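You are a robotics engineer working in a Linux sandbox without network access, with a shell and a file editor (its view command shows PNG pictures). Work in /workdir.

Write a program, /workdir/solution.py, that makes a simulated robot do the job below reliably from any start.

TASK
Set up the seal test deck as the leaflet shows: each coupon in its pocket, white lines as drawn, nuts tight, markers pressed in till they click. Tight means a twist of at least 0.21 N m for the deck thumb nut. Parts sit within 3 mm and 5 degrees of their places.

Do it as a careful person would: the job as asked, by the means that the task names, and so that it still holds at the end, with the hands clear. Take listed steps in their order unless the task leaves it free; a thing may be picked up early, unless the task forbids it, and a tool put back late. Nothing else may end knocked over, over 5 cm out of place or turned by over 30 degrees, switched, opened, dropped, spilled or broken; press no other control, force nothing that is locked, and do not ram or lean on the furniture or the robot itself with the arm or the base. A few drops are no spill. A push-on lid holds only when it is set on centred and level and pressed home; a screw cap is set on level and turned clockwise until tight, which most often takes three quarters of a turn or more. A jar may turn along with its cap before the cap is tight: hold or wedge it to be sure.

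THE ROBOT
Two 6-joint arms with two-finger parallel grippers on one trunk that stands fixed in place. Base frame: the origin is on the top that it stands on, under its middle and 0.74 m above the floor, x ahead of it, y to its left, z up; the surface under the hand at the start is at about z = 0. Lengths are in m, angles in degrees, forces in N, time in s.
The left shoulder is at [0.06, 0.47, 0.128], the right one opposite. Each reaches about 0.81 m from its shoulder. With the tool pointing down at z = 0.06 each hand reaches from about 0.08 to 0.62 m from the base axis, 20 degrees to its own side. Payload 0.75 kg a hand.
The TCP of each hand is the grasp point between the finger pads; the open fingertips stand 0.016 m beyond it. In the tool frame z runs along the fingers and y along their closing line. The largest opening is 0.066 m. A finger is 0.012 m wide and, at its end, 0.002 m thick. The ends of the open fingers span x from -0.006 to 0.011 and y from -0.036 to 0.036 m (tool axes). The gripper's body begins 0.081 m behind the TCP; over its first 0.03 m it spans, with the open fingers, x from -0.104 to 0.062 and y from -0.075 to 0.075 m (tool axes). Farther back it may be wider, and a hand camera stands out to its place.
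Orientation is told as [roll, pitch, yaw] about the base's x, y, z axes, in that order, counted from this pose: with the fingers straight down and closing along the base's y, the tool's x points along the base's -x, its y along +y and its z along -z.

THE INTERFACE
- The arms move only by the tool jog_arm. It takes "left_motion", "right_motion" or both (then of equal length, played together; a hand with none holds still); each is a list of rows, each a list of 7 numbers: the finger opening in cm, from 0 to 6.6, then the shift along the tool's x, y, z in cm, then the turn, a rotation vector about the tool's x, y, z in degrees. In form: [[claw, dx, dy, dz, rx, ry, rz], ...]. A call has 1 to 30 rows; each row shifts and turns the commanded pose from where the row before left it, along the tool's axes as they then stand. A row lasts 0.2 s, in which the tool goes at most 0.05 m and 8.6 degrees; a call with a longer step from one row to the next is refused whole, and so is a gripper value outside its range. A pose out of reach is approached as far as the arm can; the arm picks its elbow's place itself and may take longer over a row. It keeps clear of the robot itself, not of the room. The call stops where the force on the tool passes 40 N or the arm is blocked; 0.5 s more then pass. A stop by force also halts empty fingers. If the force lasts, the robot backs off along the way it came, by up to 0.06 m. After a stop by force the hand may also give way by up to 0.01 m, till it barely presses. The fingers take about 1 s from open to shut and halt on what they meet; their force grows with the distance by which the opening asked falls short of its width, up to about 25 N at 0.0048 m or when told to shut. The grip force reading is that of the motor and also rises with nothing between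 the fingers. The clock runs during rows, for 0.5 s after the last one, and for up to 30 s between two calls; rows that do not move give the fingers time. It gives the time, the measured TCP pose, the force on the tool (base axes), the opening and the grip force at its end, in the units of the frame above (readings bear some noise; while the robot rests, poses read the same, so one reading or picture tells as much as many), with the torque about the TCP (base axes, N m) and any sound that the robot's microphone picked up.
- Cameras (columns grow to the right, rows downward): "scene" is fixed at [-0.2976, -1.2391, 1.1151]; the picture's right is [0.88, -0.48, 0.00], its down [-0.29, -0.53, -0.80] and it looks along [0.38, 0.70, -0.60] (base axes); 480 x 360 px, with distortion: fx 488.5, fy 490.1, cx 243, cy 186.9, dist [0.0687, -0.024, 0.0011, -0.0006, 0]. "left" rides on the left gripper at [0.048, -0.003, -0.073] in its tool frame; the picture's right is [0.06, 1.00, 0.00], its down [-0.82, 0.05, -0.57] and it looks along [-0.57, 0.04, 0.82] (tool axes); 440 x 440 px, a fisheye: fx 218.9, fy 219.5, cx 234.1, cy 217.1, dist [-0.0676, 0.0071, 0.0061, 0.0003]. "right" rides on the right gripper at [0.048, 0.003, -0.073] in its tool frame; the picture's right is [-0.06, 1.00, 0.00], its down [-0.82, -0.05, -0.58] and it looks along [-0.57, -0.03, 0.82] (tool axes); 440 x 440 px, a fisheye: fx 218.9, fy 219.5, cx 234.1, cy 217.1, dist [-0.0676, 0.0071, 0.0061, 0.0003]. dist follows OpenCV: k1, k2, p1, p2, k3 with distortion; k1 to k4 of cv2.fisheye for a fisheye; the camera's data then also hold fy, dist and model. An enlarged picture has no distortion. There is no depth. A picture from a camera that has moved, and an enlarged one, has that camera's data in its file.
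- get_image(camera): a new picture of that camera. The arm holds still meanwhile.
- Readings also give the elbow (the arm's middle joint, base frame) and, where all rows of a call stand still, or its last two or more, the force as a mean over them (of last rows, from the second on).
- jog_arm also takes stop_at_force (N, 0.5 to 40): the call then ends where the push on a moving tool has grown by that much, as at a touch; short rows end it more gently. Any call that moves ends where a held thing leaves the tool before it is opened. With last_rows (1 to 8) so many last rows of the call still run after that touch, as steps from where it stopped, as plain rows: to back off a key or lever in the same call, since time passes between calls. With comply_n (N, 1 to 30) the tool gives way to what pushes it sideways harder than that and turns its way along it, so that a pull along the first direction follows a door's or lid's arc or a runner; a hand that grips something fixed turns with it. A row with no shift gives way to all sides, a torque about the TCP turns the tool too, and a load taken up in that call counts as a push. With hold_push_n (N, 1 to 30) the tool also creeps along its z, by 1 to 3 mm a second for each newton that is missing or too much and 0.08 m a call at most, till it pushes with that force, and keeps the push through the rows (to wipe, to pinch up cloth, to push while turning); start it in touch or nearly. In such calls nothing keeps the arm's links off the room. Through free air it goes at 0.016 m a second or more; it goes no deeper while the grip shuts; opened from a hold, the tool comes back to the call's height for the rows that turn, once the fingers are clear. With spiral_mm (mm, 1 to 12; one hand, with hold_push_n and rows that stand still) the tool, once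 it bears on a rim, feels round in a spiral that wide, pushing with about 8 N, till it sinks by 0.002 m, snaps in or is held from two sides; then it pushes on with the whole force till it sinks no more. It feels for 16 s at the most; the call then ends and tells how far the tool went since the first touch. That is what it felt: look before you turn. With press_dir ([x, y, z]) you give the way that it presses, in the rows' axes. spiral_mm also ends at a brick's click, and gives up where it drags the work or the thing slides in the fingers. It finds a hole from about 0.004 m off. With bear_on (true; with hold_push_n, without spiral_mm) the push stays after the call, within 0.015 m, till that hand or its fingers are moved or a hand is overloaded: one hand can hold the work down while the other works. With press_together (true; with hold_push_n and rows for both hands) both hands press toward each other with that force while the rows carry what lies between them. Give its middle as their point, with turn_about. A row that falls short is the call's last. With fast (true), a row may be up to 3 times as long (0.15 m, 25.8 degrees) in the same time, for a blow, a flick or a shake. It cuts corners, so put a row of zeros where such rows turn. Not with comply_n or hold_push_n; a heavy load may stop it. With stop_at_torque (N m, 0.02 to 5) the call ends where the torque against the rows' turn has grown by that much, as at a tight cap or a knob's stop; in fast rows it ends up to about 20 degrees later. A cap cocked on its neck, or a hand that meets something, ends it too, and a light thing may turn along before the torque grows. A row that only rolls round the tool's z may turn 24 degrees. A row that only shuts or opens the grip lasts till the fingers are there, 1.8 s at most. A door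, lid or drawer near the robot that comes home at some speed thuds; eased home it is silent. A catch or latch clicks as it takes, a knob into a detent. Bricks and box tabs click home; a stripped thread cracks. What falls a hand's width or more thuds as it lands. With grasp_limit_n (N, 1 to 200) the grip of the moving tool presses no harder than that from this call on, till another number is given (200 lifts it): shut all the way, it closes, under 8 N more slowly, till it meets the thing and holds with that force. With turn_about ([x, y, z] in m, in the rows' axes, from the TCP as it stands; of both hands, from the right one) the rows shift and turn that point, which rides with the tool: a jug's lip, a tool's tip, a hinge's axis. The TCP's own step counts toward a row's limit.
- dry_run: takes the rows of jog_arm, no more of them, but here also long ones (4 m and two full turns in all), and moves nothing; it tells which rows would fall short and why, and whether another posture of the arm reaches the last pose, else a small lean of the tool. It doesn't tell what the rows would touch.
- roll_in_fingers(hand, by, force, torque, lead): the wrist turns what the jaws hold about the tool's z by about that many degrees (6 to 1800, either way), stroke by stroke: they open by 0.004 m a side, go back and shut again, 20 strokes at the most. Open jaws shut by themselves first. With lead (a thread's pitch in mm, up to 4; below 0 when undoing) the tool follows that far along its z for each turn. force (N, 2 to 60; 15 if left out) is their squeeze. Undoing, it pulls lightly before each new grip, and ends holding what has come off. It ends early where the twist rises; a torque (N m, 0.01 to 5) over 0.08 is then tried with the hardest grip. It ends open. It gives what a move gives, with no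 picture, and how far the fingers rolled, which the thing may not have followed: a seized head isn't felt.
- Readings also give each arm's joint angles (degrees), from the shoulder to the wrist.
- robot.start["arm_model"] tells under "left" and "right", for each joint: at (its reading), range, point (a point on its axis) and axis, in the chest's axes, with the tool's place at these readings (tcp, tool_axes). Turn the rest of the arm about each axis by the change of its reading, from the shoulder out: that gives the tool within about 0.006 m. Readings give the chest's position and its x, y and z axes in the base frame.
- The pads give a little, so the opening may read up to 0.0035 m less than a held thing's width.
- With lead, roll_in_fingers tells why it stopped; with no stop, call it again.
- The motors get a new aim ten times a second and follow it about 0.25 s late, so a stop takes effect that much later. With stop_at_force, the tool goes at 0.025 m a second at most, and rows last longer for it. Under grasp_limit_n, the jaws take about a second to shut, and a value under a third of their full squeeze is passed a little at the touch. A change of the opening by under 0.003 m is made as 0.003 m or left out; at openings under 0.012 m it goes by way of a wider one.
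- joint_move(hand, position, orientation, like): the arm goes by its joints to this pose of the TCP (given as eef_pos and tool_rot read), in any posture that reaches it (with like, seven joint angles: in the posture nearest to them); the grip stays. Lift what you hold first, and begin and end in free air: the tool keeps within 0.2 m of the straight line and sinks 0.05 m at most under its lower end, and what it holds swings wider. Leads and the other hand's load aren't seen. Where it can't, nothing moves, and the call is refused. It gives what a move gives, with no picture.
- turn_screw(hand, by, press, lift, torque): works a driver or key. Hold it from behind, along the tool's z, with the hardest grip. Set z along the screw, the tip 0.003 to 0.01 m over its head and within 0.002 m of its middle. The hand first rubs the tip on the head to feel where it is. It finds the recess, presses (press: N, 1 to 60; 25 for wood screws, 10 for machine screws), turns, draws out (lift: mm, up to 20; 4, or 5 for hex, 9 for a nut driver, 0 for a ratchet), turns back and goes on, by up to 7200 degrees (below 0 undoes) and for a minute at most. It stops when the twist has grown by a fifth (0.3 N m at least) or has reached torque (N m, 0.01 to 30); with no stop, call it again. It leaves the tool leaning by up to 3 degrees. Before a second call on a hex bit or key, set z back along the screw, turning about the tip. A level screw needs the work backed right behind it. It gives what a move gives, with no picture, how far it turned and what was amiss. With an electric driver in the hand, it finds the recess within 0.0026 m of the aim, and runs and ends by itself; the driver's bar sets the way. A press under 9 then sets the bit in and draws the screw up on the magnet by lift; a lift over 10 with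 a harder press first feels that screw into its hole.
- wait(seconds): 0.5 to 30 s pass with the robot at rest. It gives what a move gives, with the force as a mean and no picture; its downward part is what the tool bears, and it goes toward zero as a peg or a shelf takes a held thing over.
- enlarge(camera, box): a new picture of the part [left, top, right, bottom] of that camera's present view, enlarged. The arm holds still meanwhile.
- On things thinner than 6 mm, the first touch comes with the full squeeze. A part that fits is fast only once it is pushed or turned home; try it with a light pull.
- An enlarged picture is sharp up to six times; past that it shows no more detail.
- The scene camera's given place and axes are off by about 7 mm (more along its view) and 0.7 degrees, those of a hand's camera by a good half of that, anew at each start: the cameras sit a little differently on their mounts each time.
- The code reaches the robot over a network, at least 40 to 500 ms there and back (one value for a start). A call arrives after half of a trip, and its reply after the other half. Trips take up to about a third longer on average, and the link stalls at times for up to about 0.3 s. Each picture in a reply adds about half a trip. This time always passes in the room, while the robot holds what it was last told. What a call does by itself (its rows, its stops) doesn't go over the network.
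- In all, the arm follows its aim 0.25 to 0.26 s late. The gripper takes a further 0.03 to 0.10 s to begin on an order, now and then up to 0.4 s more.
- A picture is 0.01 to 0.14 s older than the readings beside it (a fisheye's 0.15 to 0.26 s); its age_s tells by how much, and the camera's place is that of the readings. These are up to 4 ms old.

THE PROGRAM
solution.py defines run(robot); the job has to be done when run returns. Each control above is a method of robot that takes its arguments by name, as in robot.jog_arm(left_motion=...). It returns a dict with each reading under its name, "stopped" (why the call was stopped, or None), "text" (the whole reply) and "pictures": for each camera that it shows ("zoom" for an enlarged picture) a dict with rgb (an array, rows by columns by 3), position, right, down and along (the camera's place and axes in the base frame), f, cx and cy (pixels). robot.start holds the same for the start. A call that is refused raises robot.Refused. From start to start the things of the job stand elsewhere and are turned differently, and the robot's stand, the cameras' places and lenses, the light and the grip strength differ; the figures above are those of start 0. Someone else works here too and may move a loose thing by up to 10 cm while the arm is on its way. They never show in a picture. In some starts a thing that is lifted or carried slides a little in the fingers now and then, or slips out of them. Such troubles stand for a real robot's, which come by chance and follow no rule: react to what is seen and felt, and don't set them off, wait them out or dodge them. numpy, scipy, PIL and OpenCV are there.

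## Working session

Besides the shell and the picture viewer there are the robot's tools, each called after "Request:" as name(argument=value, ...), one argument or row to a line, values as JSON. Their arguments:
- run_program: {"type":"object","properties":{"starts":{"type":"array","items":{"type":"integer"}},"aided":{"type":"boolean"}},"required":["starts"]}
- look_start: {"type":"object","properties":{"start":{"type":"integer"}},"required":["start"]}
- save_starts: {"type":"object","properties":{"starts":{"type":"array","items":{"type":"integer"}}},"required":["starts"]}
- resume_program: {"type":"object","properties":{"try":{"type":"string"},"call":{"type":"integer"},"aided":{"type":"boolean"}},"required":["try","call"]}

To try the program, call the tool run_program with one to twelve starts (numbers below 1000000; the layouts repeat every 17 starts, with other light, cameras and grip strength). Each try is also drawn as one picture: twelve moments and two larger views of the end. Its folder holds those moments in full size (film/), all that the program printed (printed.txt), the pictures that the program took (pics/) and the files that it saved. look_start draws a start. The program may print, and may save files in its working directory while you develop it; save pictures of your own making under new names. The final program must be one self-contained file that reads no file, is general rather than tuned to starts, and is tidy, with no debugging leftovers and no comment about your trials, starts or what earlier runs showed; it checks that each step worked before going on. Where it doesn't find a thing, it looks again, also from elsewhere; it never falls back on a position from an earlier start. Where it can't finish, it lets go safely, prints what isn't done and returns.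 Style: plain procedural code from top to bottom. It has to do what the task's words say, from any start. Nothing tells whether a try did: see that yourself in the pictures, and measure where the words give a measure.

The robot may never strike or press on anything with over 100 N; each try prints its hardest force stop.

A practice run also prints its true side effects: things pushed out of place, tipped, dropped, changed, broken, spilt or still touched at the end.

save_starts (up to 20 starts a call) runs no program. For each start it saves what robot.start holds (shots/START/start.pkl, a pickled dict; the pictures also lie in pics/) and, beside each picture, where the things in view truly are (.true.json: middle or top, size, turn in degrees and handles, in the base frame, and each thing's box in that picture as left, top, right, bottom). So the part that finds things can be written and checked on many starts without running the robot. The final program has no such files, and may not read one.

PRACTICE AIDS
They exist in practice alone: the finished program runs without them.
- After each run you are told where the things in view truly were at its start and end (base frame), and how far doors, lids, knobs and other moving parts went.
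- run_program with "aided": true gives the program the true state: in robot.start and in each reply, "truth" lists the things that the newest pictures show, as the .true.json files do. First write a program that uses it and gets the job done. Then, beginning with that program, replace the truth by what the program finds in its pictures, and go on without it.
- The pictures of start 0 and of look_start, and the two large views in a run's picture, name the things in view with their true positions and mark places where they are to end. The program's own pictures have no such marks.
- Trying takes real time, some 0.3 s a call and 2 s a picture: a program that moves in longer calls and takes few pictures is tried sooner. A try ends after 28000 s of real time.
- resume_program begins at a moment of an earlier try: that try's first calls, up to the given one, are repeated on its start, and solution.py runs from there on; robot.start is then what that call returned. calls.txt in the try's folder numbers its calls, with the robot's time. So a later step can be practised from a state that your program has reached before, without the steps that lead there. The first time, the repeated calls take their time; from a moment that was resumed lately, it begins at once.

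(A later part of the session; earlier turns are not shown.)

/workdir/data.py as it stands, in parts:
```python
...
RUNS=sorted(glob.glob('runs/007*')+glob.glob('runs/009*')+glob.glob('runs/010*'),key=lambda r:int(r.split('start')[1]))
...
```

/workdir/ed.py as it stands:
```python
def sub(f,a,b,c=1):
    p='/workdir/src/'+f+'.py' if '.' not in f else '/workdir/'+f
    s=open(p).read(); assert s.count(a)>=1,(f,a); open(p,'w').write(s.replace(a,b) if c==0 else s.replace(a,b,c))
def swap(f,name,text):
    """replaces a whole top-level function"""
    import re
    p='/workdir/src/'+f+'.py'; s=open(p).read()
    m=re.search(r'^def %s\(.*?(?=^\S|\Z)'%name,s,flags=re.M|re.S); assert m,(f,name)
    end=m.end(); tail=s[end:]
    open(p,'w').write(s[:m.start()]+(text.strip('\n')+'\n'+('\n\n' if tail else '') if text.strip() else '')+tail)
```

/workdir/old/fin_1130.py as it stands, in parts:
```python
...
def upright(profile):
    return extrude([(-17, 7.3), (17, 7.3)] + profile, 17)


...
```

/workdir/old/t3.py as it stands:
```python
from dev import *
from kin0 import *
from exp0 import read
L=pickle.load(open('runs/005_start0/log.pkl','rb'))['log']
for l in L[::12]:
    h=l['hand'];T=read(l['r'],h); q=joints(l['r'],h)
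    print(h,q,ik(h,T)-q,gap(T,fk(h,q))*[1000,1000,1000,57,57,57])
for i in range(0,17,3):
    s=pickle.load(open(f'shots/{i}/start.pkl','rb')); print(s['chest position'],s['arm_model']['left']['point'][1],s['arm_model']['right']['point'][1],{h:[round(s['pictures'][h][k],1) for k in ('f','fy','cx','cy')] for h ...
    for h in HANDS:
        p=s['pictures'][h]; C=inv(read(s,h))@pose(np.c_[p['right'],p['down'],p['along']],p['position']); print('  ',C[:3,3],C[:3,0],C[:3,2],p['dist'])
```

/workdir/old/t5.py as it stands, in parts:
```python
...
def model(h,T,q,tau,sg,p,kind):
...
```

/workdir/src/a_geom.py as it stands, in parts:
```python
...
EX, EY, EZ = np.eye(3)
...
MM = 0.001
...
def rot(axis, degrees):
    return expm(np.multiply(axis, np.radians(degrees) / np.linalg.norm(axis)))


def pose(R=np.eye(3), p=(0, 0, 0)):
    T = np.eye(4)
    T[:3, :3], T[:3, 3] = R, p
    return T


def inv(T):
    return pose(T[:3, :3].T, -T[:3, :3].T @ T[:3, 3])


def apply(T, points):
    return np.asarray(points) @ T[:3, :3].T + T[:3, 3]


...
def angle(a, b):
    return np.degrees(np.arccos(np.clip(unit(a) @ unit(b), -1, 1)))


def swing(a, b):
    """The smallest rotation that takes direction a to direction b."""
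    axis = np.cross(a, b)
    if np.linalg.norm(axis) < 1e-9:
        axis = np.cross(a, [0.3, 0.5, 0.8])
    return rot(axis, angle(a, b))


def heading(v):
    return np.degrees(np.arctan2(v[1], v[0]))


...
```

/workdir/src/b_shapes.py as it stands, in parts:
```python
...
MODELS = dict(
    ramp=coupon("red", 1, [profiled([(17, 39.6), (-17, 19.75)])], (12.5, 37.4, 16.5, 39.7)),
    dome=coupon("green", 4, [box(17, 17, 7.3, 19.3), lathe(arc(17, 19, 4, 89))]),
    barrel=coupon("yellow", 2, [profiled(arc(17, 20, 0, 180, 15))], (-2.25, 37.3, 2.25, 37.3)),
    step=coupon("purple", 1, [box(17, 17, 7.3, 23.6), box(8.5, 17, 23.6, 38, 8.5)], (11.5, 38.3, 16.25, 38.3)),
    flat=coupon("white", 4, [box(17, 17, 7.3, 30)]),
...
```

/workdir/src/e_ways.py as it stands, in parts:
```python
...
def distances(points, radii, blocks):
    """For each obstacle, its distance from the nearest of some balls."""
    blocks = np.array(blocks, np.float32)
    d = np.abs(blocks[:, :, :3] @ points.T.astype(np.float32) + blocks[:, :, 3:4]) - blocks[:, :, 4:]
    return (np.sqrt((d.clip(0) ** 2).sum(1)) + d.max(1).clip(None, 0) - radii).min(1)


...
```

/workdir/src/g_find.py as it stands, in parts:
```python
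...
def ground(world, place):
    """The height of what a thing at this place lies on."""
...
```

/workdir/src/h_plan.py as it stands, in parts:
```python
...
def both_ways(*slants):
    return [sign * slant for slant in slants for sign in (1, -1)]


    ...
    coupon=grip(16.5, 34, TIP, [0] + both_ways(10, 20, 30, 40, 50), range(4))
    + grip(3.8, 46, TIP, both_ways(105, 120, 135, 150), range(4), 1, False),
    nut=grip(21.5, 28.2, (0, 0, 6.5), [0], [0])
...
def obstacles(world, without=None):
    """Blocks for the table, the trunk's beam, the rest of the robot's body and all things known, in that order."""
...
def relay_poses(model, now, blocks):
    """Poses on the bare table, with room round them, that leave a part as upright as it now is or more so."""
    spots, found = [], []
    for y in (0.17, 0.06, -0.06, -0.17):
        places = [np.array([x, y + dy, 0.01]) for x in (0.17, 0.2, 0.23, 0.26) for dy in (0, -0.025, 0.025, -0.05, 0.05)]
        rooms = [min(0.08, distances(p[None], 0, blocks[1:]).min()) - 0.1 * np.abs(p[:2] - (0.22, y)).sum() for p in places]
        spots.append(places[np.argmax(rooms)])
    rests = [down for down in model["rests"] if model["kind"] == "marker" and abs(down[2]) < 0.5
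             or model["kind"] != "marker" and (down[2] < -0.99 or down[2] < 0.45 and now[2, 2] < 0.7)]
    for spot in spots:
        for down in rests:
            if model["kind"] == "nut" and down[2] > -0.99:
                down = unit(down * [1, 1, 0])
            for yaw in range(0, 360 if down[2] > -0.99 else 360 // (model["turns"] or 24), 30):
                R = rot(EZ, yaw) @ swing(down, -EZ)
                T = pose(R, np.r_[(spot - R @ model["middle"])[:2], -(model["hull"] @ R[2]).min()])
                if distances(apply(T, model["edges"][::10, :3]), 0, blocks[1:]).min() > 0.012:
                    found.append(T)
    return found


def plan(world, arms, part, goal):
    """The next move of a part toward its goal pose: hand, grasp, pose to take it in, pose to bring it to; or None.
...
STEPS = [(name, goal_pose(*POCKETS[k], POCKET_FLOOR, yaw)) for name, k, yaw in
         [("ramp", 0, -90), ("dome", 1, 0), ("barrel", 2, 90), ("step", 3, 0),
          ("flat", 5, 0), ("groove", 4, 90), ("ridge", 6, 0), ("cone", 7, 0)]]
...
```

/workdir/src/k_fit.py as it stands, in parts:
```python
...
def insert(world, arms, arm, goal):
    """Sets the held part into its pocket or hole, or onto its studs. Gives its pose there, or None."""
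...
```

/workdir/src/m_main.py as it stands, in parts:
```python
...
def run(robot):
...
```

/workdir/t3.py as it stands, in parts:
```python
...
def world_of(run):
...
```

```bash
cd /workdir && export OMP_NUM_THREADS=1 OPENBLAS_NUM_THREADS=1 && cat > t15.py <<'E'
from t3 import *
def one(k):
    rng=np.random.default_rng(k); run=RUNS[k%len(RUNS)]
    world,arms=world_of(run); step=int(rng.choice([0,1,2,3,4,5,6,7,9,9,10,10,11,11,12,12,12]))
    for n,g in STEPS[:step+1]:
        goal=world['deck']@g
        part=[p for p in world['parts'] if p['name']==n and not p['done']][0]
        part['T']=goal; part['done']=True
    part['done']=False; part['T']=None; model=part['model']; blocks=np.array(obstacles(world))
    for _ in range(500):
        spot=np.array([rng.uniform(0.05,0.6),rng.uniform(-0.45,0.45),0])
        down=model['rests'][rng.integers(len(model['rests']))]
        R=rot(EZ,rng.uniform(0,360))@swing(down,-EZ)
        g=ground(world,spot)
        T=pose(R,np.r_[(spot-R@model['middle'])[:2],g-(model['hull']@R[2]).min()])
        if max(ground(world,p) for p in apply(T,model['hull']))>g or g>0.012: continue
        if distances(apply(T,model['edges'][::4,:3])+EZ*0.001,0,blocks[1:]).min()>0: break
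    part['T']=T; w=''; ok=False
    for j in range(4):
        m=plan(world,arms,part,goal)
        if m is None: w+='NONE'; break
        w+=m['arm']['hand'][0]; part['T']=m['target']
        if m['final']: ok=True; break
    d=distances(apply(T,model['edges'][::4,:3]),0,blocks[1:]); d[d<0.002]=9
    print('OK ' if ok else 'BAD',run[-2:],n,np.round(spot[:2],2),'deck',np.round(apply(inv(world['deck']),spot)[:2]/MM),'tilt %.0f'%angle(T[:3,2],EZ),'yaw %.0f'%heading(T[:3,2]),'near %d %.0f'%(d.argmin()+1,d.min()/MM),w,flush=True)
if __name__=='__main__':
    from multiprocessing import Pool
    with Pool(2) as p: p.map(one,range(int(sys.argv[1]),int(sys.argv[2])),1)
E
timeout 560 python3 t15.py 0 260 > /tmp/cov.txt; grep -c OK /tmp/cov.txt; grep BAD /tmp/cov.txt | sort -k3,3
```

```text
165
BAD 24 barrel [ 0.26 -0.26] deck [-129. -302.] tilt 111 yaw -129 near 57 28 NONE
BAD 26 barrel [0.06 0.06] deck [-320.   73.] tilt 111 yaw -143 near 3 5 NONE
BAD 26 barrel [0.27 0.3 ] deck [-113.  314.] tilt 111 yaw 31 near 33 14 NONE
BAD 28 barrel [0.48 0.15] deck [109. 162.] tilt 111 yaw -176 near 22 5 NONE
BAD 17 cone [0.45 0.29] deck [ 85. 298.] tilt 180 yaw -69 near 23 43 NONE
BAD 18 cone [0.15 0.12] deck [-253.   67.] tilt 139 yaw -81 near 32 42 NONE
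BAD 18 cone [0.59 0.45] deck [182. 413.] tilt 139 yaw -147 near 29 75 NONE
BAD 20 cone [ 0.37 -0.32] deck [   6. -302.] tilt 127 yaw -63 near 52 62 NONE
BAD 22 cone [0.11 0.01] deck [-285.   49.] tilt 180 yaw 151 near 2 22 NONE
BAD 23 cone [ 0.24 -0.12] deck [-144.  -64.] tilt 139 yaw 180 near 18 33 NONE
BAD 23 cone [0.11 0.25] deck [-287.  302.] tilt 127 yaw -136 near 13 73 NONE
BAD 24 cone [ 0.09 -0.13] deck [-295. -175.] tilt 139 yaw 165 near 4 85 NONE
BAD 26 cone [0.21 0.09] deck [-174.  105.] tilt 180 yaw 159 near 22 60 NONE
BAD 27 cone [ 0.55 -0.25] deck [ 157. -335.] tilt 139 yaw -178 near 27 29 NONE
BAD 27 cone [0.07 0.06] deck [-330.  -27.] tilt 180 yaw 166 near 3 9 NONE
BAD 27 cone [0.29 0.45] deck [-106.  359.] tilt 139 yaw 26 near 26 6 NONE
BAD 28 cone [0.46 0.25] deck [ 88. 262.] tilt 139 yaw 149 near 23 11 NONE
BAD 29 cone [ 0.24 -0.18] deck [-138. -181.] tilt 127 yaw -104 near 27 22 NONE
BAD 29 cone [ 0.6  -0.27] deck [ 219. -251.] tilt 139 yaw -133 near 60 21 NONE
BAD 29 cone [0.4  0.34] deck [-19. 350.] tilt 180 yaw 162 near 44 28 NONE
BAD 30 cone [ 0.53 -0.29] deck [ 162. -272.] tilt 180 yaw -170 near 27 27 NONE
BAD 18 dome [0.3  0.39] deck [-108.  348.] tilt 112 yaw 161 near 39 5 NONE
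BAD 19 dome [ 0.51 -0.12] deck [143. -96.] tilt 112 yaw 52 near 60 3 NONE
BAD 20 dome [0.32 0.35] deck [-38. 366.] tilt 112 yaw 27 near 26 11 NONE
BAD 21 dome [ 0.49 -0.36] deck [  91. -359.] tilt 174 yaw 150 near 56 7 NONE
BAD 23 dome [0.31 0.31] deck [-86. 363.] tilt 136 yaw -12 near 37 11 NONE
BAD 24 dome [ 0.14 -0.21] deck [-250. -253.] tilt 174 yaw 157 near 51 12 NONE
BAD 25 dome [ 0.12 -0.04] deck [-286.  -20.] tilt 174 yaw 140 near 2 42 NONE
BAD 26 dome [ 0.35 -0.23] deck [ -29. -219.] tilt 174 yaw 127 near 52 10 NONE
BAD 28 dome [0.11 0.11] deck [-268.  125.] tilt 112 yaw 4 near 3 66 NONE
BAD 30 dome [ 0.54 -0.25] deck [ 169. -230.] tilt 136 yaw -1 near 27 24 NONE
BAD 20 flat [ 0.6  -0.36] deck [ 233. -343.] tilt 180 yaw 61 near 61 70 NONE
BAD 18 groove [ 0.08 -0.22] deck [-307. -275.] tilt 180 yaw 114 near 51 97 NONE
BAD 18 groove [ 0.41 -0.27] deck [  26. -305.] tilt 102 yaw 72 near 28 64 NONE
BAD 26 groove [ 0.05 -0.11] deck [-329.  -94.] tilt 102 yaw 149 near 50 20 NONE
BAD 30 groove [ 0.52 -0.39] deck [ 157. -363.] tilt 180 yaw -16 near 27 10 NONE
BAD 17 marker [ 0.2  -0.41] deck [-204. -388.] tilt 180 yaw -115 near 27 20 NONE
BAD 17 marker [0.5  0.11] deck [120. 116.] tilt 180 yaw -40 near 60 19 NONE
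BAD 17 marker [0.51 0.01] deck [128.  14.] tilt 180 yaw -44 near 60 10 NONE
BAD 18 marker [ 0.44 -0.2 ] deck [  55. -235.] tilt 180 yaw -91 near 18 61 NONE
BAD 18 marker [0.15 0.1 ] deck [-253.   56.] tilt 180 yaw 13 near 2 111 NONE
BAD 18 marker [0.5  0.04] deck [104.   9.] tilt 0 yaw 0 near 60 12 NONE
BAD 19 marker [ 0.06 -0.23] deck [-294. -247.] tilt 180 yaw 30 near 10 114 NONE
BAD 20 marker [0.19 0.1 ] deck [-172.  124.] tilt 180 yaw -82 near 22 81 NONE
BAD 21 marker [0.29 0.45] deck [-86. 453.] tilt 180 yaw -38 near 29 2 NONE
BAD 21 marker [0.44 0.29] deck [ 59. 295.] tilt 180 yaw 20 near 41 28 NONE
BAD 21 marker [0.47 0.21] deck [ 93. 208.] tilt 180 yaw -114 near 23 31 NONE
BAD 22 marker [ 0.16 -0.37] deck [-268. -332.] tilt 180 yaw 114 near 15 23 NONE
BAD 22 marker [ 0.22 -0.21] deck [-197. -175.] tilt 180 yaw -126 near 27 11 NONE
BAD 22 marker [ 0.34 -0.38] deck [ -90. -360.] tilt 180 yaw -105 near 28 24 NONE
BAD 22 marker [ 0.35 -0.33] deck [ -78. -305.] tilt 180 yaw -11 near 28 78 NONE
BAD 22 marker [ 0.38 -0.44] deck [ -51. -422.] tilt 180 yaw -87 near 21 37 NONE
BAD 22 marker [0.53 0.29] deck [159. 298.] tilt 180 yaw -148 near 22 20 NONE
BAD 25 marker [ 0.11 -0.02] deck [-297.    7.] tilt 180 yaw -34 near 5 42 NONE
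BAD 25 marker [ 0.45 -0.24] deck [  36. -221.] tilt 180 yaw -27 near 18 47 NONE
BAD 25 marker [ 0.5  -0.34] deck [  89. -331.] tilt 180 yaw 15 near 27 16 NONE
BAD 26 marker [ 0.18 -0.39] deck [-204. -377.] tilt 180 yaw 136 near 15 24 NONE
BAD 27 marker [0.25 0.06] deck [-140.  -26.] tilt 180 yaw -4 near 18 53 NONE
BAD 28 marker [ 0.09 -0.17] deck [-287. -159.] tilt 180 yaw 26 near 4 127 NONE
BAD 28 marker [ 0.55 -0.24] deck [ 169. -233.] tilt 87 yaw 146 near 60 8 NONE
BAD 28 marker [0.34 0.24] deck [-32. 249.] tilt 180 yaw 171 near 24 2 NONE
BAD 29 marker [ 0.06 -0.24] deck [-316. -249.] tilt 180 yaw 163 near 10 113 NONE
BAD 31 marker [ 0.19 -0.17] deck [-203. -153.] tilt 180 yaw -24 near 27 51 NONE
BAD 31 marker [0.34 0.28] deck [-37. 289.] tilt 180 yaw 85 near 25 41 NONE
BAD 32 marker [ 0.51 -0.04] deck [124. -26.] tilt 0 yaw 0 near 60 10 NONE
BAD 32 marker [0.22 0.27] deck [-172.  272.] tilt 180 yaw 116 near 22 21 NONE
BAD 32 marker [0.25 0.19] deck [-139.  194.] tilt 180 yaw 127 near 18 58 NONE
BAD 33 marker [ 0.1  -0.26] deck [-308. -248.] tilt 180 yaw 164 near 15 84 NONE
BAD 33 marker [0.12 0.01] deck [-278.   27.] tilt 180 yaw -14 near 2 54 NONE
BAD 33 marker [0.36 0.37] deck [-28. 377.] tilt 180 yaw -29 near 26 63 NONE
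BAD 19 nut [0.48 0.05] deck [102.  79.] tilt 70 yaw -93 near 18 10 NONE
BAD 21 ramp [0.23 0.36] deck [-144.  369.] tilt 101 yaw 169 near 26 24 NONE
BAD 23 ramp [ 0.18 -0.38] deck [-193. -329.] tilt 150 yaw 142 near 48 11 NONE
BAD 23 ramp [0.11 0.13] deck [-280.  183.] tilt 150 yaw 166 near 32 31 NONE
BAD 23 ramp [0.41 0.32] deck [ 15. 376.] tilt 101 yaw -12 near 37 36 NONE
BAD 25 ramp [ 0.21 -0.02] deck [-193.    6.] tilt 101 yaw -167 near 18 94 NONE
BAD 27 ramp [0.17 0.38] deck [-226.  291.] tilt 150 yaw 21 near 6 18 NONE
BAD 27 ramp [0.21 0.4 ] deck [-183.  311.] tilt 150 yaw -35 near 22 2 NONE
BAD 28 ramp [0.48 0.12] deck [105. 129.] tilt 101 yaw -162 near 61 17 NONE
BAD 30 ramp [ 0.08 -0.12] deck [-292. -120.] tilt 101 yaw 39 near 4 61 NONE
BAD 30 ramp [0.17 0.37] deck [-236.  372.] tilt 101 yaw 130 near 33 6 NONE
BAD 33 ramp [0.4  0.34] deck [  8. 343.] tilt 101 yaw 170 near 38 6 NONE
BAD 17 ridge [0.19 0.36] deck [-169.  387.] tilt 141 yaw -119 near 35 12 NONE
BAD 18 ridge [ 0.54 -0.38] deck [ 160. -412.] tilt 141 yaw -168 near 27 22 NONE
BAD 19 ridge [ 0.13 -0.04] deck [-243.  -42.] tilt 141 yaw -62 near 5 39 NONE
BAD 19 ridge [ 0.19 -0.32] deck [-159. -322.] tilt 110 yaw 118 near 27 21 NONE
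BAD 21 ridge [0.11 0.04] deck [-273.   45.] tilt 110 yaw -38 near 3 26 NONE
BAD 22 ridge [ 0.6  -0.45] deck [ 163. -446.] tilt 110 yaw 65 near 53 62 NONE
BAD 22 ridge [0.38 0.34] deck [  7. 358.] tilt 110 yaw -54 near 42 41 NONE
BAD 24 ridge [0.27 0.07] deck [-114.   27.] tilt 141 yaw -178 near 18 8 NONE
BAD 32 ridge [0.07 0.29] deck [-317.  288.] tilt 141 yaw -70 near 7 40 NONE
BAD 33 ridge [0.29 0.34] deck [-100.  350.] tilt 110 yaw 26 near 25 3 NONE
BAD 21 step [ 0.45 -0.32] deck [  54. -317.] tilt 180 yaw 148 near 53 42 NONE
BAD 27 step [ 0.09 -0.  ] deck [-303.  -91.] tilt 101 yaw 94 near 2 13 NONE
BAD 32 step [ 0.22 -0.05] deck [-167.  -49.] tilt 140 yaw 121 near 18 57 NONE
```

```bash
cd /workdir && export OMP_NUM_THREADS=1 OPENBLAS_NUM_THREADS=1 && for d in runs/0*; do [ -f $d/log.txt ] && awk -v d=$(basename $d) '/LOST/{l=$0; sub(/.*LOST/,"",l); split(l,a," "); name=a[1]; want=1} want && index($0," find " name){f=$0; sub(/.* find /,"",f); gsub(/np.float64/,"",f); print d, l, "->", substr(f,1,60); want=0}' $d/log.txt; done; python3 - <<'E'
import sys; sys.path.insert(0,'src')
from dev import *
from m_main import *
for n,m in MODELS.items(): print(n,[(round(angle(d,-EZ)),round(heading(d))) for d in m['rests']])
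E
grep OK /tmp/cov.txt | awk '$3!="nut" && $3!="marker"' | grep -o "^OK  [0-9]* [a-z]*\|tilt [0-9]*\|[lr]*$" | paste - - - | awk '{print $3,$5,$6}' | sort | uniq -c | awk '{printf "%s %s %s x%s; ",$2,$3,$4,$1}'
```

```text
023_start42  ramp [0.535 0.269 0.249] 0.0 -> ramp [([550.0, 283.0, -0.0], 2, (0.76)), ([384.0, 486.0, 28.
023_start47  nut [0.23  0.417 0.177] 0.0 -> nut [([261.0, 443.0, 25.0], 171, (0.76)), ([26.0, 602.0, 0.0
023_start47  nut [ 0.203 -0.072  0.044] 0.0 -> nut [([193.0, -43.0, 9.0], 67, (0.91)), ([133.0, -579.0, 7.0
025_start51  flat [0.401 0.183 0.115] 0.0 -> flat [([390.0, 247.0, 8.0], 0, (0.95)), ([435.0, 130.0, 18.0
027_start56  nut [0.388 0.122 0.084] 0.0 -> nut [([205.0, 276.0, -0.0], 4, (1.04)), ([447.0, 112.0, 18.0
027_start56  marker [0.234 0.179 0.126] 0.0 -> marker [([134.0, 225.0, 4.0], 87, (0.86)), ([607.0, 676.0, 5
027_start60  ridge [ 0.077 -0.184  0.232] 0.0 -> ridge [([74.0, -179.0, 0.0], 1, (0.84))]
027_start61  groove [0.364 0.171 0.067] 0.0 -> groove [([198.0, -33.0, 0.0], 1, (0.87)), ([410.0, 586.0, 34
027_start61  marker [0.201 0.022 0.243] 0.0 -> marker [([78.0, 89.0, 6.0], 87, (0.71)), ([508.0, -390.0, -2
027_start62  nut [0.368 0.439 0.273] 0.0 -> nut [([385.0, 452.0, 9.0], 71, (0.81)), ([142.0, -660.0, 1.0
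027_start62  nut [0.407 0.445 0.043] 0.0 -> nut [([386.0, 448.0, 8.0], 71, (0.78)), ([301.0, 497.0, 14.0
030_start70  step [ 0.403 -0.101  0.071] 0.0 -> step [([401.0, -90.0, 18.0], 14, (0.94))]
ramp [(150, 180), (0, -180), (101, -90), (101, 90), (101, 0)]
dome [(0, -180), (112, 180), (136, -135), (174, 6)]
barrel [(0, -180), (111, 0), (101, -90), (174, 180)]
step [(0, -180), (140, -180), (101, -90), (101, 0), (101, 90), (180, 0)]
flat [(0, -180), (180, 0), (105, 0)]
groove [(0, -180), (102, -90), (102, 0), (180, 0)]
ridge [(0, -180), (141, 0), (110, 0), (101, -90)]
cone [(0, -180), (127, -90), (139, 45), (180, 180)]
nut [(180, -180), (70, -71), (0, 0)]
marker [(87, -148), (180, 180), (0, 180)]
bar [(0, 0), (101, 90), (180, -180)]
barrel 101 l x3; barrel 101 lr x1; barrel 101 r x1; barrel 101 rl x1; barrel 174 lr x2; barrel 174 rl x1; cone 0 l x2; dome 0 l x2; dome 0 r x4; flat 0 l x3; flat 0 r x1; flat 105 rl x1; flat 180 ll x1; flat 180 lr x2; flat 180 rl x2; groove 0 l x2; groove 0 r x2; groove 102 l x1; groove 102 ll x1; groove 102 rl x1; groove 180 ll x1; groove 180 rl x3; ramp 101 l x1; ramp 101 rl x3; ridge 0 l x1; ridge 0 r x2; ridge 101 lr x1; ridge 101 rr x1; step 0 lr x1; step 101 lr x1; step 101 r x1; 
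```

```bash
cd /workdir && cat src/g_find.py | sed -n 1,226p
```

```text
from f_calib import *
# ---------------------------------------------------------------- finding things

# Hue, its tolerance and the least saturation of each colour, in log ratios against the deck's grey.
COLOURS = dict(red=(-9, 16, 0.5), pink=(21, 14, 0.33), purple=(65, 18, 0.3), blue=(123, 20, 0.3), green=(-146, 18, 0.4),
               yellow=(-81, 9, 0.5), orange=(-44, 15, 0.55), brass=(-72, 19, 0.47))
WORK_AREA = ((np.abs(GRID_POINTS - [0.37, 0]) < [0.34, 0.66]).all(2) & (np.linalg.norm(GRID_POINTS, axis=2) > 0.07)
             & (np.linalg.norm(np.abs(GRID_POINTS) - [0.05, 0.47], axis=2) > 0.125))


def likeness(tint, colour, usual):
    """How well each pixel has the colour, from 0 to 1; usual is the brightness of its surroundings."""
    a, b, bright = tint[..., 0], tint[..., 1], tint[..., 2] - usual
    strength = np.hypot(a, b)
    if colour == "black":
        return (-bright / 0.3 - 0.9).clip(0, 1) * (2 - strength / 0.13).clip(0, 1)
    if colour == "white":
        return (1.7 - np.hypot(a - 0.025, b + 0.06) / 0.045).clip(0, 1) * (2 + bright / 0.4).clip(0, 1)
    hue, tolerance, least = COLOURS[colour]
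    off_hue = np.abs(wrap(np.degrees(np.arctan2(b, a)) - hue))
    like = (2 - 1.5 * off_hue / tolerance).clip(0, 1) * (0.5 + (strength - least) / 0.15).clip(0, 1)
    glare = (bright / 0.1 - 1.6).clip(0, 1) * (1 - b / 0.06).clip(0, 1)
    return np.maximum(like, glare) if colour == "brass" else like


def mosaic(pics, z):
    """The median tints of pictures on the table's grid at height z, and where any of them shows it."""
    layers = [from_above(pic, pic["tint"], z) for pic in pics]
    count = np.sum([shown for _, shown in layers], 0)
    stack = np.sort([np.where(shown[..., None], tint, 9) for tint, shown in layers], 0)
    median = np.take_along_axis(stack, ((count - 1) // 2).clip(0)[None, :, :, None], 0)[0]
    return median * (count > 0)[..., None].astype(np.float32), count > 0


def footprint(model, T, grow=0.0):
    """The cells of the table's grid under a thing."""
    mask = np.zeros(GRID_POINTS.shape[:2], np.uint8)
    cells = (apply(T, np.vstack(model["solids"]))[:, :2] - GRID_CORNER) / GRID
    cv2.fillConvexPoly(mask, cv2.convexHull(np.round(cells[:, ::-1]).astype(np.int32)), 1)
    return cv2.distanceTransform(1 - mask, cv2.DIST_L2, 3) <= grow / GRID


def find_rectangle(model, value, where, pics):
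    """The pose of a piece of furniture, about square with the robot, whose value on the grid is high inside its outline."""
    steps = np.stack(np.meshgrid(*[np.arange(-80, 81) * GRID] * 2, indexing="ij"), -1)
    starts = []
    for yaw in range(-6, 7, 2):
        outside = (np.abs(steps @ rot(EZ, yaw)[:2, :2]) - model["solids"][0][:, :2].max(0)).max(2)
        score = cv2.filter2D(value.astype(np.float32), -1, -np.sign(outside) * (np.abs(outside) < 0.015)) * where
        k = np.unravel_index(np.argmax(score), score.shape)
        starts.append((score[k], pose(rot(EZ, yaw), np.r_[GRID_POINTS[k], 0])))
    T = max(starts, key=lambda item: item[0])[1]
    near = sorted(pics, key=lambda pic: np.linalg.norm(pic["T"][:2, 3] - T[:2, 3]))[:8]
    return fit(model, T, near, (6, 3, 1.5), belief((10, 10, 1), (0.3, 0.3, 2)))[0]


def find_furniture(pics, deck):
    """Poses of the leaflet and the boards, which stand out from the wood, and of the bluish tote."""
    x, y = (GRID_POINTS - deck[:2, 3]).transpose(2, 0, 1)
    tint, shown = mosaic(pics, 0.09)
    bluish = ((tint[..., 1] - tint[..., 0]) / 0.12 - 0.6).clip(0, 1)
    found = dict(tote=find_rectangle(FURNITURE["tote"], (bluish - 0.5) * shown, y < -0.4, pics))
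    tint, shown = mosaic(pics, 0.004)
    plain = (np.hypot(tint[..., 0] - 0.18, tint[..., 1] + 0.28) / 0.1 - 0.8).clip(0, 1) * ~footprint(DECK, deck, 0.003)
    plain *= ~footprint(FURNITURE["tote"], found["tote"], 0.01)
    for name, where in dict(leaflet=x > 0.15, left_board=y > 0.25, right_board=y < -0.25, hose_board=y > 0.45).items():
        found[name] = find_rectangle(FURNITURE[name], (plain - 0.5) * shown, where, pics)
        plain *= ~footprint(FURNITURE[name], found[name], 0.003)
    return found


def ground(world, place):
    """The height of what a thing at this place lies on."""
    height = 0.0
    for model, T in fixed_things(world):
        low, high = model["solids"][0].min(0), model["solids"][0].max(0)
        p = apply(inv(T), np.r_[place[:2], 0])
        if high[2] < 0.03 and (p[:2] > low[:2]).all() and (p[:2] < high[:2]).all():
            height = high[2] + T[2, 3]
    return height


def fixed_things(world):
    return [(DECK, world["deck"])] + [(FURNITURE[name], T) for name, T in world["furniture"].items()]


def tall_things(world):
    return [(FURNITURE[name], world["furniture"][name]) for name in ("leaflet", "tote")]


def cropped(model, place, pics):
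    """Pictures cut down to a part at this place, with the likeness of its colour and how far that can be trusted."""
    crops, trust = [], 0.4 if model["colour"] == "white" else dict(coupon=0.75, nut=0.4, marker=0.4, bar=0.15)[model["kind"]]
    for pic in pics:
        uv = project(pic, place + box(1, 1, -1, 1) * (np.ptp(model["hull"], axis=0).max() / 2 + 0.02))
        (u0, v0), (u1, v1) = (np.clip(p, 0, pic["free"].shape[::-1]).astype(int) for p in (uv.min(0), uv.max(0)))
        crop = dict(pic, c=pic["c"] - [u0, v0], **{key: pic[key][v0:v1, u0:u1] for key in ("rgb", "gx", "gy", "tint", "free")})
        if crop["free"].sum() > 100:
            usual = np.percentile(crop["tint"][..., 2][crop["free"] > 0], 60)
            crop["like"] = likeness(crop["tint"], model["colour"], usual).astype(np.float32)
            crops.append(dict(crop, trust=trust))
    return crops


def showing(model, place, pics, cover, count):
    """So many pictures that show a part at this place best, cropped."""
    probes, found = place + lattice((-1, 1), (-1, 1), (0, 0), 1) / MM * min(np.ptp(model["hull"], axis=0).max() / 2, 0.04), []
    for pic in pics:
        eye = pic["T"][:3, 3]
        clear = sample(pic["free"], project(pic, probes)) > 0
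        for other, T in cover:
            clear &= ~hidden(apply(inv(T), probes), apply(inv(T), eye), other["planes"], 0.001)
        if clear.mean() > 0.3 and angle(eye - place, EZ) < 70:
            found.append((clear.mean() ** 2 * np.sqrt(unit(eye - place)[2]) * pic["f"][0] / np.linalg.norm(eye - place), pic))
    return cropped(model, place, [pic for _, pic in sorted(found, key=lambda item: -item[0])[:count]])


def paint(model, T, pic, cover=()):
    """How well the colours in a cropped picture bear out a part at pose T, about 1 at the best."""
    free = pic["free"] > 0
    for other, place in cover:
        free &= silhouette(pic, other["solids"], place, 1) == 0
    whole = silhouette(pic, model["solids"], T)
    inside = (silhouette(pic, model["solids"][:1], T) if model["kind"] == "marker" else whole) > 0
    margin = int(0.005 * pic["f"][0] / np.linalg.norm(pic["T"][:3, 3] - T[:3, 3]))
    around = cv2.dilate(whole, np.ones((3, 3)), iterations=margin) > whole
    if min((inside & free).sum(), (around & free).sum()) < 10:
        return 0.0
    score = pic["like"][inside & free].mean() - 0.7 * pic["like"][around & free].mean()
    if len(model["white"]):
        uv = project(pic, apply(T, model["white"]))
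        shown = sample(free.astype(np.uint8), uv) > 0
        if model["kind"] == "coupon":
            shown &= ~hidden(model["white"], apply(inv(T), pic["T"][:3, 3]), model["planes"], 0.0005)
        lighter = sample(pic["tint"], uv)[:, 2] - np.median(pic["tint"][..., 2][inside & free])
        score += 0.5 * ((lighter / 0.4).clip(0, 1) - 0.8) @ shown / len(shown)
    return score


def recognise(world, model, place, pics):
    """The pose of a part that lies about at this place, in any of its ways of lying, and how sure that is."""
    crops = showing(model, place, pics, tall_things(world), 3)
    if not crops:
        return None, 0.0
    floor, radius = ground(world, place), 0.6 * np.ptp(model["hull"][:, 0]) + 0.008
    for _ in range(3):
        place = np.mean([centre_of_colour(pic, np.r_[place[:2], floor + 0.015], radius) for pic in crops], 0)
    centre = model["solids"][0].mean(0) if model["kind"] == "marker" else model["middle"]
    starts = []
    for down in model["rests"]:
        guesses = []
        for yaw in range(0, 360 if abs(down[2]) < 0.99 else 360 // (model["turns"] or 24), 15):
            R = rot(EZ, yaw) @ swing(down, -EZ)
            T = pose(R, np.r_[(place - R @ centre)[:2], floor - (model["hull"] @ R[2]).min()])
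            guesses.append((sum(paint(model, T, pic) for pic in crops[:2]), T))
        T = max(guesses, key=lambda item: item[0])[1]
        if down[2] < -0.99:
            turns = range(0, 15 * len(guesses), 90)
        else:
            turns = (0, 180) if not model["turns"] and len(guesses) > 1 else [0]
        starts += [pose(rot(EZ, turn), place) @ shifted(T, -place) for turn in turns]
    return best_fit(world, model, starts, crops, (5, 3, 1.5, 1), belief((8, 8, 3), 8))


def centre_of_colour(pic, place, radius):
    """The middle of the colour within radius of a place, at that place's height."""
    rows, columns = np.nonzero(pic["like"] * pic["free"] > 0.5)
    points = on_plane(pic, np.c_[columns, rows], place[2])
    points = points[np.linalg.norm(points - place, axis=1) < radius]
    return points.mean(0) if len(points) else place


def turn_between(model, A, B):
    """Degrees between two poses of a part, its likeness in turns taken into account."""
    if not model["turns"]:
        return angle(A[:3, 2], B[:3, 2])
    turns = [logm(A[:3, :3] @ rot(EZ, turn) @ B[:3, :3].T) for turn in range(0, 360, 360 // model["turns"])]
    return np.degrees(np.linalg.norm(turns, axis=1).min())


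def best_fit(world, model, starts, crops, widths, prior, cover=()):
    """The best of the fits from some starting poses, with its score from edges, colours and how likely it lies so."""
    found = []
    for start in starts:
        T, edges, _ = fit(model, start, crops, widths, prior, cover)
        corners = apply(T, model["hull"])
        low = corners[np.argmin(corners[:, 2])]
        amiss = max(0, -low[2] - 0.005, low[2] - max(ground(world, p) for p in (low, T[:3, 3])) - 0.008)
        unusual = model["kind"] != "marker" and T[2, 2] < 0.85
        colour = np.mean([paint(model, T, pic, cover) for pic in crops])
        score = 1.2 * edges + 0.15 * colour if model["kind"] == "bar" else 0.83 * edges + 0.5 * colour
        found.append((T, score - 20 * amiss - 0.08 * unusual))
    return max(found, key=lambda item: item[1])


def blobs(value, radius, count):
    """The places on the table's grid where a spot of about this radius stands out most."""
    response = cv2.GaussianBlur(value, (0, 0), 0.6 * radius / GRID) - cv2.GaussianBlur(value, (0, 0), 1.5 * radius / GRID)
    places = []
    for _ in range(count):
        _, best, _, (column, row) = cv2.minMaxLoc(response)
        if best > 0.06:
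            places.append(np.r_[GRID_POINTS[row, column], 0.02])
        cv2.circle(response, (column, row), int(1.8 * radius / GRID), 0, -1)
    return places


def search(world, model, pics, view, others):
    """Poses and scores of what may be this part, best first; view is the pictures' mosaic, others the parts known."""
    tint, shown = view
    usual = cv2.medianBlur((tint[..., 2] * 50 + 160).clip(0, 255).astype(np.uint8), 41) / 50 - 3.2
    like = (likeness(tint, model["colour"], usual) * shown * WORK_AREA).astype(np.float32)
    for other, T in others + tall_things(world):
        like[footprint(other, T, 0.004)] = 0
    if model["kind"] == "bar":
        starts = [shifted(T, EZ * z) @ pose(rot(EX, tilt), EX * x) for T in strips(like, shown, 0.3, 0.03, 2)
                  for z, tilt in ((0, 0), (0.016, 0), (0.008, 20), (0.008, -20)) for x in (-0.06, -0.03, 0, 0.03, 0.06)]
        found = [best_fit(world, model, [T], crops, (8, 5, 3, 1.5, 1), belief((15, 15, 8), 10))
                 for T in starts for crops in [showing(model, T[:3, 3], pics, (), 4)] if crops]
    else:
        radius, count = dict(coupon=(0.023, 2), nut=(0.014, 7), marker=(0.014, 9))[model["kind"]]
        found = [recognise(world, model, place, pics) for place in blobs(like, radius, count)]
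    taken = [apply(T, other["middle"]) for other, T in others]
    found = [(T, score) for T, score in found
             if T is not None and all(np.linalg.norm(apply(T, model["middle"]) - p) > 0.014 for p in taken)]
    return sorted(found, key=lambda item: -item[1])
```

```bash
cd /workdir && export OMP_NUM_THREADS=1 OPENBLAS_NUM_THREADS=1 && python3 - <<'E'
from ed import *
sub('h_plan','both_ways(105, 120, 135, 150), range(4), 1, False)','both_ways(75, 90, 105, 120, 135, 150), range(4), 1, False)')
sub('h_plan','''    for spot in spots:
        for down in rests:''','''    if model["kind"] == "coupon" and now[2, 2] < 0.7:
        rests += [rot(EZ, turn) @ rot(EY, 38) @ -EZ for turn in range(0, 360 // model["turns"], 90)]
    for spot in spots:
        for down in rests:''')
sub('h_plan','''that leave a part as upright as it now is or more so."""''','''that leave a part as upright as it now is or more so.
    A coupon that has tumbled may be left on an edge of its base, from which it tips upright."""''')
sub('t15.py',"step=int(rng.choice([0,1,2,3,4,5,6,7,9,9,10,10,11,11,12,12,12]))","step=k%8")
sub('t15.py',"down=model['rests'][rng.integers(len(model['rests']))]","rests=[d for d in model['rests'] if d[2]>-0.9]; down=rests[rng.integers(len(rests))]")
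sub('t15.py',"w+=m['arm']['hand'][0];","w+=m['arm']['hand'][0]+'%.0f/%.0f '%(angle(m['target'][:3,2],EZ),m['cost']);")
sub('t15.py',"part['T']=T; w=''","part['T']=T; t0=time.time(); w=''")
sub('t15.py',",w,flush",",w,'%.0fs'%(time.time()-t0),flush")
E
timeout 570 python3 t15.py 0 260 > /tmp/cov.txt; grep -c OK /tmp/cov.txt; grep BAD /tmp/cov.txt | sort -k3,3; grep OK /tmp/cov.txt | sed 's/deck.*tilt/tilt/' | sort -k3,3 | head -60
```

```text
94
BAD 17 cone [ 0.53 -0.27] deck [ 138. -264.] tilt 180 yaw 121 near 27 34 NONE 5s
BAD 18 cone [0.07 0.31] deck [-337.  261.] tilt 139 yaw 120 near 7 27 NONE 0s
BAD 19 cone [0.36 0.26] deck [-34. 269.] tilt 139 yaw -142 near 24 22 NONE 0s
BAD 20 cone [0.19 0.02] deck [-172.   46.] tilt 139 yaw -86 near 18 62 NONE 0s
BAD 21 cone [ 0.57 -0.39] deck [ 175. -392.] tilt 180 yaw 1 near 53 19 NONE 5s
BAD 24 cone [0.39 0.36] deck [  8. 317.] tilt 139 yaw 126 near 23 54 NONE 0s
BAD 26 cone [ 0.13 -0.3 ] deck [-248. -285.] tilt 180 yaw 116 near 15 39 NONE 5s
BAD 27 cone [0.35 0.37] deck [-47. 284.] tilt 139 yaw -178 near 24 21 NONE 0s
BAD 28 cone [ 0.56 -0.39] deck [ 172. -378.] tilt 180 yaw -108 near 50 6 NONE 5s
BAD 30 cone [0.49 0.05] deck [101.  68.] tilt 127 yaw -154 near 18 3 NONE 5s
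BAD 31 cone [ 0.55 -0.39] deck [ 152. -381.] tilt 139 yaw -145 near 27 33 NONE 0s
BAD 17 dome [ 0.17 -0.1 ] deck [-219.  -77.] tilt 136 yaw 19 near 27 93 NONE 0s
BAD 21 dome [0.37 0.24] deck [-13. 246.] tilt 112 yaw -173 near 41 8 NONE 0s
BAD 24 dome [0.38 0.43] deck [ -9. 387.] tilt 136 yaw -114 near 43 35 NONE 0s
BAD 26 dome [0.44 0.37] deck [ 63. 385.] tilt 136 yaw 175 near 47 56 NONE 0s
BAD 29 dome [0.15 0.22] deck [-260.  213.] tilt 136 yaw -123 near 31 36 NONE 0s
BAD 30 dome [ 0.29 -0.26] deck [ -79. -250.] tilt 136 yaw 85 near 55 8 NONE 0s
BAD 31 dome [ 0.07 -0.32] deck [-319. -298.] tilt 136 yaw -22 near 10 10 NONE 0s
BAD 33 groove [0.5  0.15] deck [105. 157.] tilt 102 yaw 79 near 60 6 NONE 0s
BAD 17 ramp [0.05 0.32] deck [-314.  353.] tilt 101 yaw 12 near 7 15 NONE 0s
BAD 19 ramp [ 0.17 -0.01] deck [-202.  -17.] tilt 150 yaw -84 near 2 88 NONE 8s
BAD 21 ramp [ 0.08 -0.19] deck [-312. -177.] tilt 101 yaw -123 near 48 69 NONE 0s
BAD 25 ramp [0.23 0.44] deck [-161.  460.] tilt 150 yaw 104 near 29 14 NONE 8s
BAD 29 ramp [0.48 0.22] deck [ 67. 233.] tilt 150 yaw 123 near 23 12 NONE 7s
BAD 30 ramp [ 0.52 -0.37] deck [ 160. -352.] tilt 150 yaw 175 near 27 9 NONE 7s
BAD 17 ridge [0.14 0.08] deck [-240.  105.] tilt 141 yaw 107 near 3 70 NONE 0s
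BAD 31 ridge [0.08 0.13] deck [-294.  153.] tilt 110 yaw -95 near 4 69 NONE 0s
BAD 23 step [0.21 0.37] deck [-190.  422.] tilt 140 yaw -75 near 22 10 NONE 7s
BAD 26 step [ 0.37 -0.25] deck [ -10. -236.] tilt 140 yaw 91 near 52 28 NONE 8s
OK  17 barrel [0.32 0.26] tilt 111 yaw -43 near 24 7 l38/9 r0/3  8s
OK  18 barrel [0.45 0.37] tilt 111 yaw -40 near 23 69 l38/10 r0/2  8s
OK  19 barrel [ 0.19 -0.18] tilt 101 yaw -57 near 48 12 r38/7 r0/2  8s
OK  21 barrel [ 0.59 -0.41] tilt 111 yaw 167 near 54 43 r38/8 l0/2  8s
OK  22 barrel [ 0.55 -0.34] tilt 174 yaw -67 near 51 43 r111/12 r38/7 r0/2  16s
OK  23 barrel [ 0.11 -0.27] tilt 111 yaw 93 near 15 68 r111/12 r38/7 r0/2  16s
OK  24 barrel [0.13 0.02] tilt 174 yaw 12 near 3 43 r111/13 l38/8 r0/3  15s
OK  25 barrel [ 0.29 -0.25] tilt 111 yaw 23 near 18 45 r38/7 r0/2  8s
OK  26 barrel [0.14 0.05] tilt 111 yaw -178 near 3 64 l111/11 r38/7 r0/2  15s
OK  27 barrel [ 0.58 -0.26] tilt 174 yaw -126 near 27 49 r101/11 l0/6  16s
OK  29 barrel [ 0.45 -0.32] tilt 111 yaw -107 near 59 29 r38/7 r0/2  8s
OK  30 barrel [0.57 0.32] tilt 101 yaw 15 near 22 40 l38/8 r0/2  9s
OK  31 barrel [ 0.11 -0.  ] tilt 111 yaw 50 near 2 20 l38/7 r0/2  8s
OK  32 barrel [ 0.34 -0.33] tilt 174 yaw 83 near 51 20 r111/12 l38/8 l0/2  15s
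OK  33 barrel [0.48 0.3 ] tilt 174 yaw 170 near 44 6 l101/11 r0/6  16s
OK  22 cone [0.37 0.26] tilt 127 yaw -36 near 24 30 l38/8 r0/2  5s
OK  23 cone [0.41 0.32] tilt 127 yaw -17 near 29 64 l38/8 r0/2  5s
OK  29 cone [ 0.16 -0.29] tilt 127 yaw 42 near 27 35 r38/8 r0/2  5s
OK  32 cone [0.43 0.28] tilt 127 yaw -74 near 23 37 l38/8 l0/2  5s
OK  18 dome [0.33 0.41] tilt 112 yaw 162 near 26 16 l112/10 r38/7 l0/2  15s
OK  19 dome [0.42 0.4 ] tilt 112 yaw -29 near 44 4 l38/7 l0/2  9s
OK  20 dome [ 0.27 -0.26] tilt 112 yaw 138 near 50 10 r38/7 r0/2  6s
OK  22 dome [ 0.11 -0.04] tilt 174 yaw -86 near 5 23 l112/12 r38/7 l0/2  16s
OK  23 dome [ 0.27 -0.31] tilt 174 yaw 161 near 51 27 r112/12 l38/7 r0/2  16s
OK  25 dome [ 0.05 -0.28] tilt 112 yaw 177 near 10 58 r112/12 r38/7 r0/2  16s
OK  28 dome [ 0.09 -0.31] tilt 174 yaw -134 near 10 13 r112/13 l38/8 r0/2  16s
OK  32 dome [0.25 0.08] tilt 112 yaw 45 near 18 37 l38/7 l0/2  8s
OK  33 dome [ 0.35 -0.27] tilt 174 yaw 94 near 58 61 r112/11 r38/7 l0/2  16s
OK  17 flat [0.4  0.38] tilt 180 yaw -29 near 45 22 l105/11 r38/6 r0/2  17s
OK  18 flat [0.35 0.42] tilt 105 yaw 143 near 43 15 l38/7 r0/2  8s
OK  19 flat [ 0.15 -0.09] tilt 180 yaw 24 near 2 84 r105/12 l38/7 l0/2  17s
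OK  20 flat [ 0.2  -0.03] tilt 105 yaw -172 near 18 58 r105/10 r38/6 r0/2  12s
OK  21 flat [0.15 0.33] tilt 180 yaw -156 near 13 16 l105/13 r38/8 l0/2  17s
OK  23 flat [ 0.18 -0.38] tilt 180 yaw 51 near 15 10 r105/13 r38/8 r0/2  17s
OK  24 flat [0.07 0.32] tilt 180 yaw -108 near 7 4 l105/14 r38/9 l0/3  16s
OK  25 flat [ 0.09 -0.17] tilt 105 yaw -158 near 41 87 r105/10 r0/6  17s
OK  26 flat [0.06 0.06] tilt 180 yaw 160 near 3 4 l105/11 r38/6 r0/2  16s
OK  27 flat [ 0.12 -0.22] tilt 105 yaw -11 near 48 46 r38/7 l0/2  9s
OK  28 flat [ 0.08 -0.15] tilt 105 yaw -45 near 4 88 r38/7 r0/2  8s
OK  29 flat [ 0.35 -0.35] tilt 105 yaw 93 near 54 37 r38/6 l0/2  8s
OK  31 flat [0.14 0.34] tilt 180 yaw -139 near 13 12 l105/12 r38/7 r0/2  17s
OK  32 flat [0.21 0.12] tilt 180 yaw 88 near 34 11 l105/14 l38/7 l0/2  16s
OK  33 flat [0.18 0.21] tilt 105 yaw -126 near 22 34 l38/8 r0/2  8s
OK  17 groove [ 0.41 -0.29] tilt 180 yaw -70 near 52 82 r102/12 l38/7 r0/2  16s
OK  18 groove [0.31 0.29] tilt 180 yaw 75 near 37 16 l102/11 r38/6 l0/2  17s
OK  19 groove [0.06 0.2 ] tilt 180 yaw -145 near 32 41 l102/12 l38/7 l0/2  16s
OK  20 groove [ 0.23 -0.04] tilt 102 yaw -97 near 18 33 r38/8 l0/3  6s
OK  21 groove [ 0.29 -0.28] tilt 102 yaw -23 near 58 79 r38/6 l0/2  8s
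OK  22 groove [ 0.08 -0.1 ] tilt 102 yaw 147 near 5 46 r102/11 r38/6 l0/2  17s
OK  24 groove [0.35 0.31] tilt 102 yaw 119 near 24 4 l38/8 l0/3  8s
OK  25 groove [0.29 0.24] tilt 180 yaw -129 near 24 7 l102/11 r38/6 l0/2  17s
OK  26 groove [ 0.23 -0.1 ] tilt 102 yaw -162 near 18 55 r38/7 l0/2  8s
OK  27 groove [0.26 0.24] tilt 102 yaw -105 near 31 2 l38/6 l0/2  8s
OK  28 groove [0.33 0.25] tilt 180 yaw 166 near 36 4 l102/12 r38/7 r0/2  16s
OK  29 groove [0.08 0.01] tilt 102 yaw 5 near 5 7 l0/6  7s
OK  30 groove [ 0.5  -0.08] tilt 180 yaw -79 near 60 3 r102/13 l38/8 l0/2  16s
OK  32 groove [ 0.27 -0.29] tilt 102 yaw -50 near 53 78 r38/7 l0/2  8s
OK  18 ramp [ 0.52 -0.4 ] tilt 101 yaw -35 near 53 7 r101/16 r38/7 l0/2  15s
OK  20 ramp [0.16 0.18] tilt 101 yaw -22 near 33 10 l38/7 l0/3  6s
OK  22 ramp [ 0.35 -0.24] tilt 101 yaw -142 near 18 22 r38/8 l0/2  7s
```

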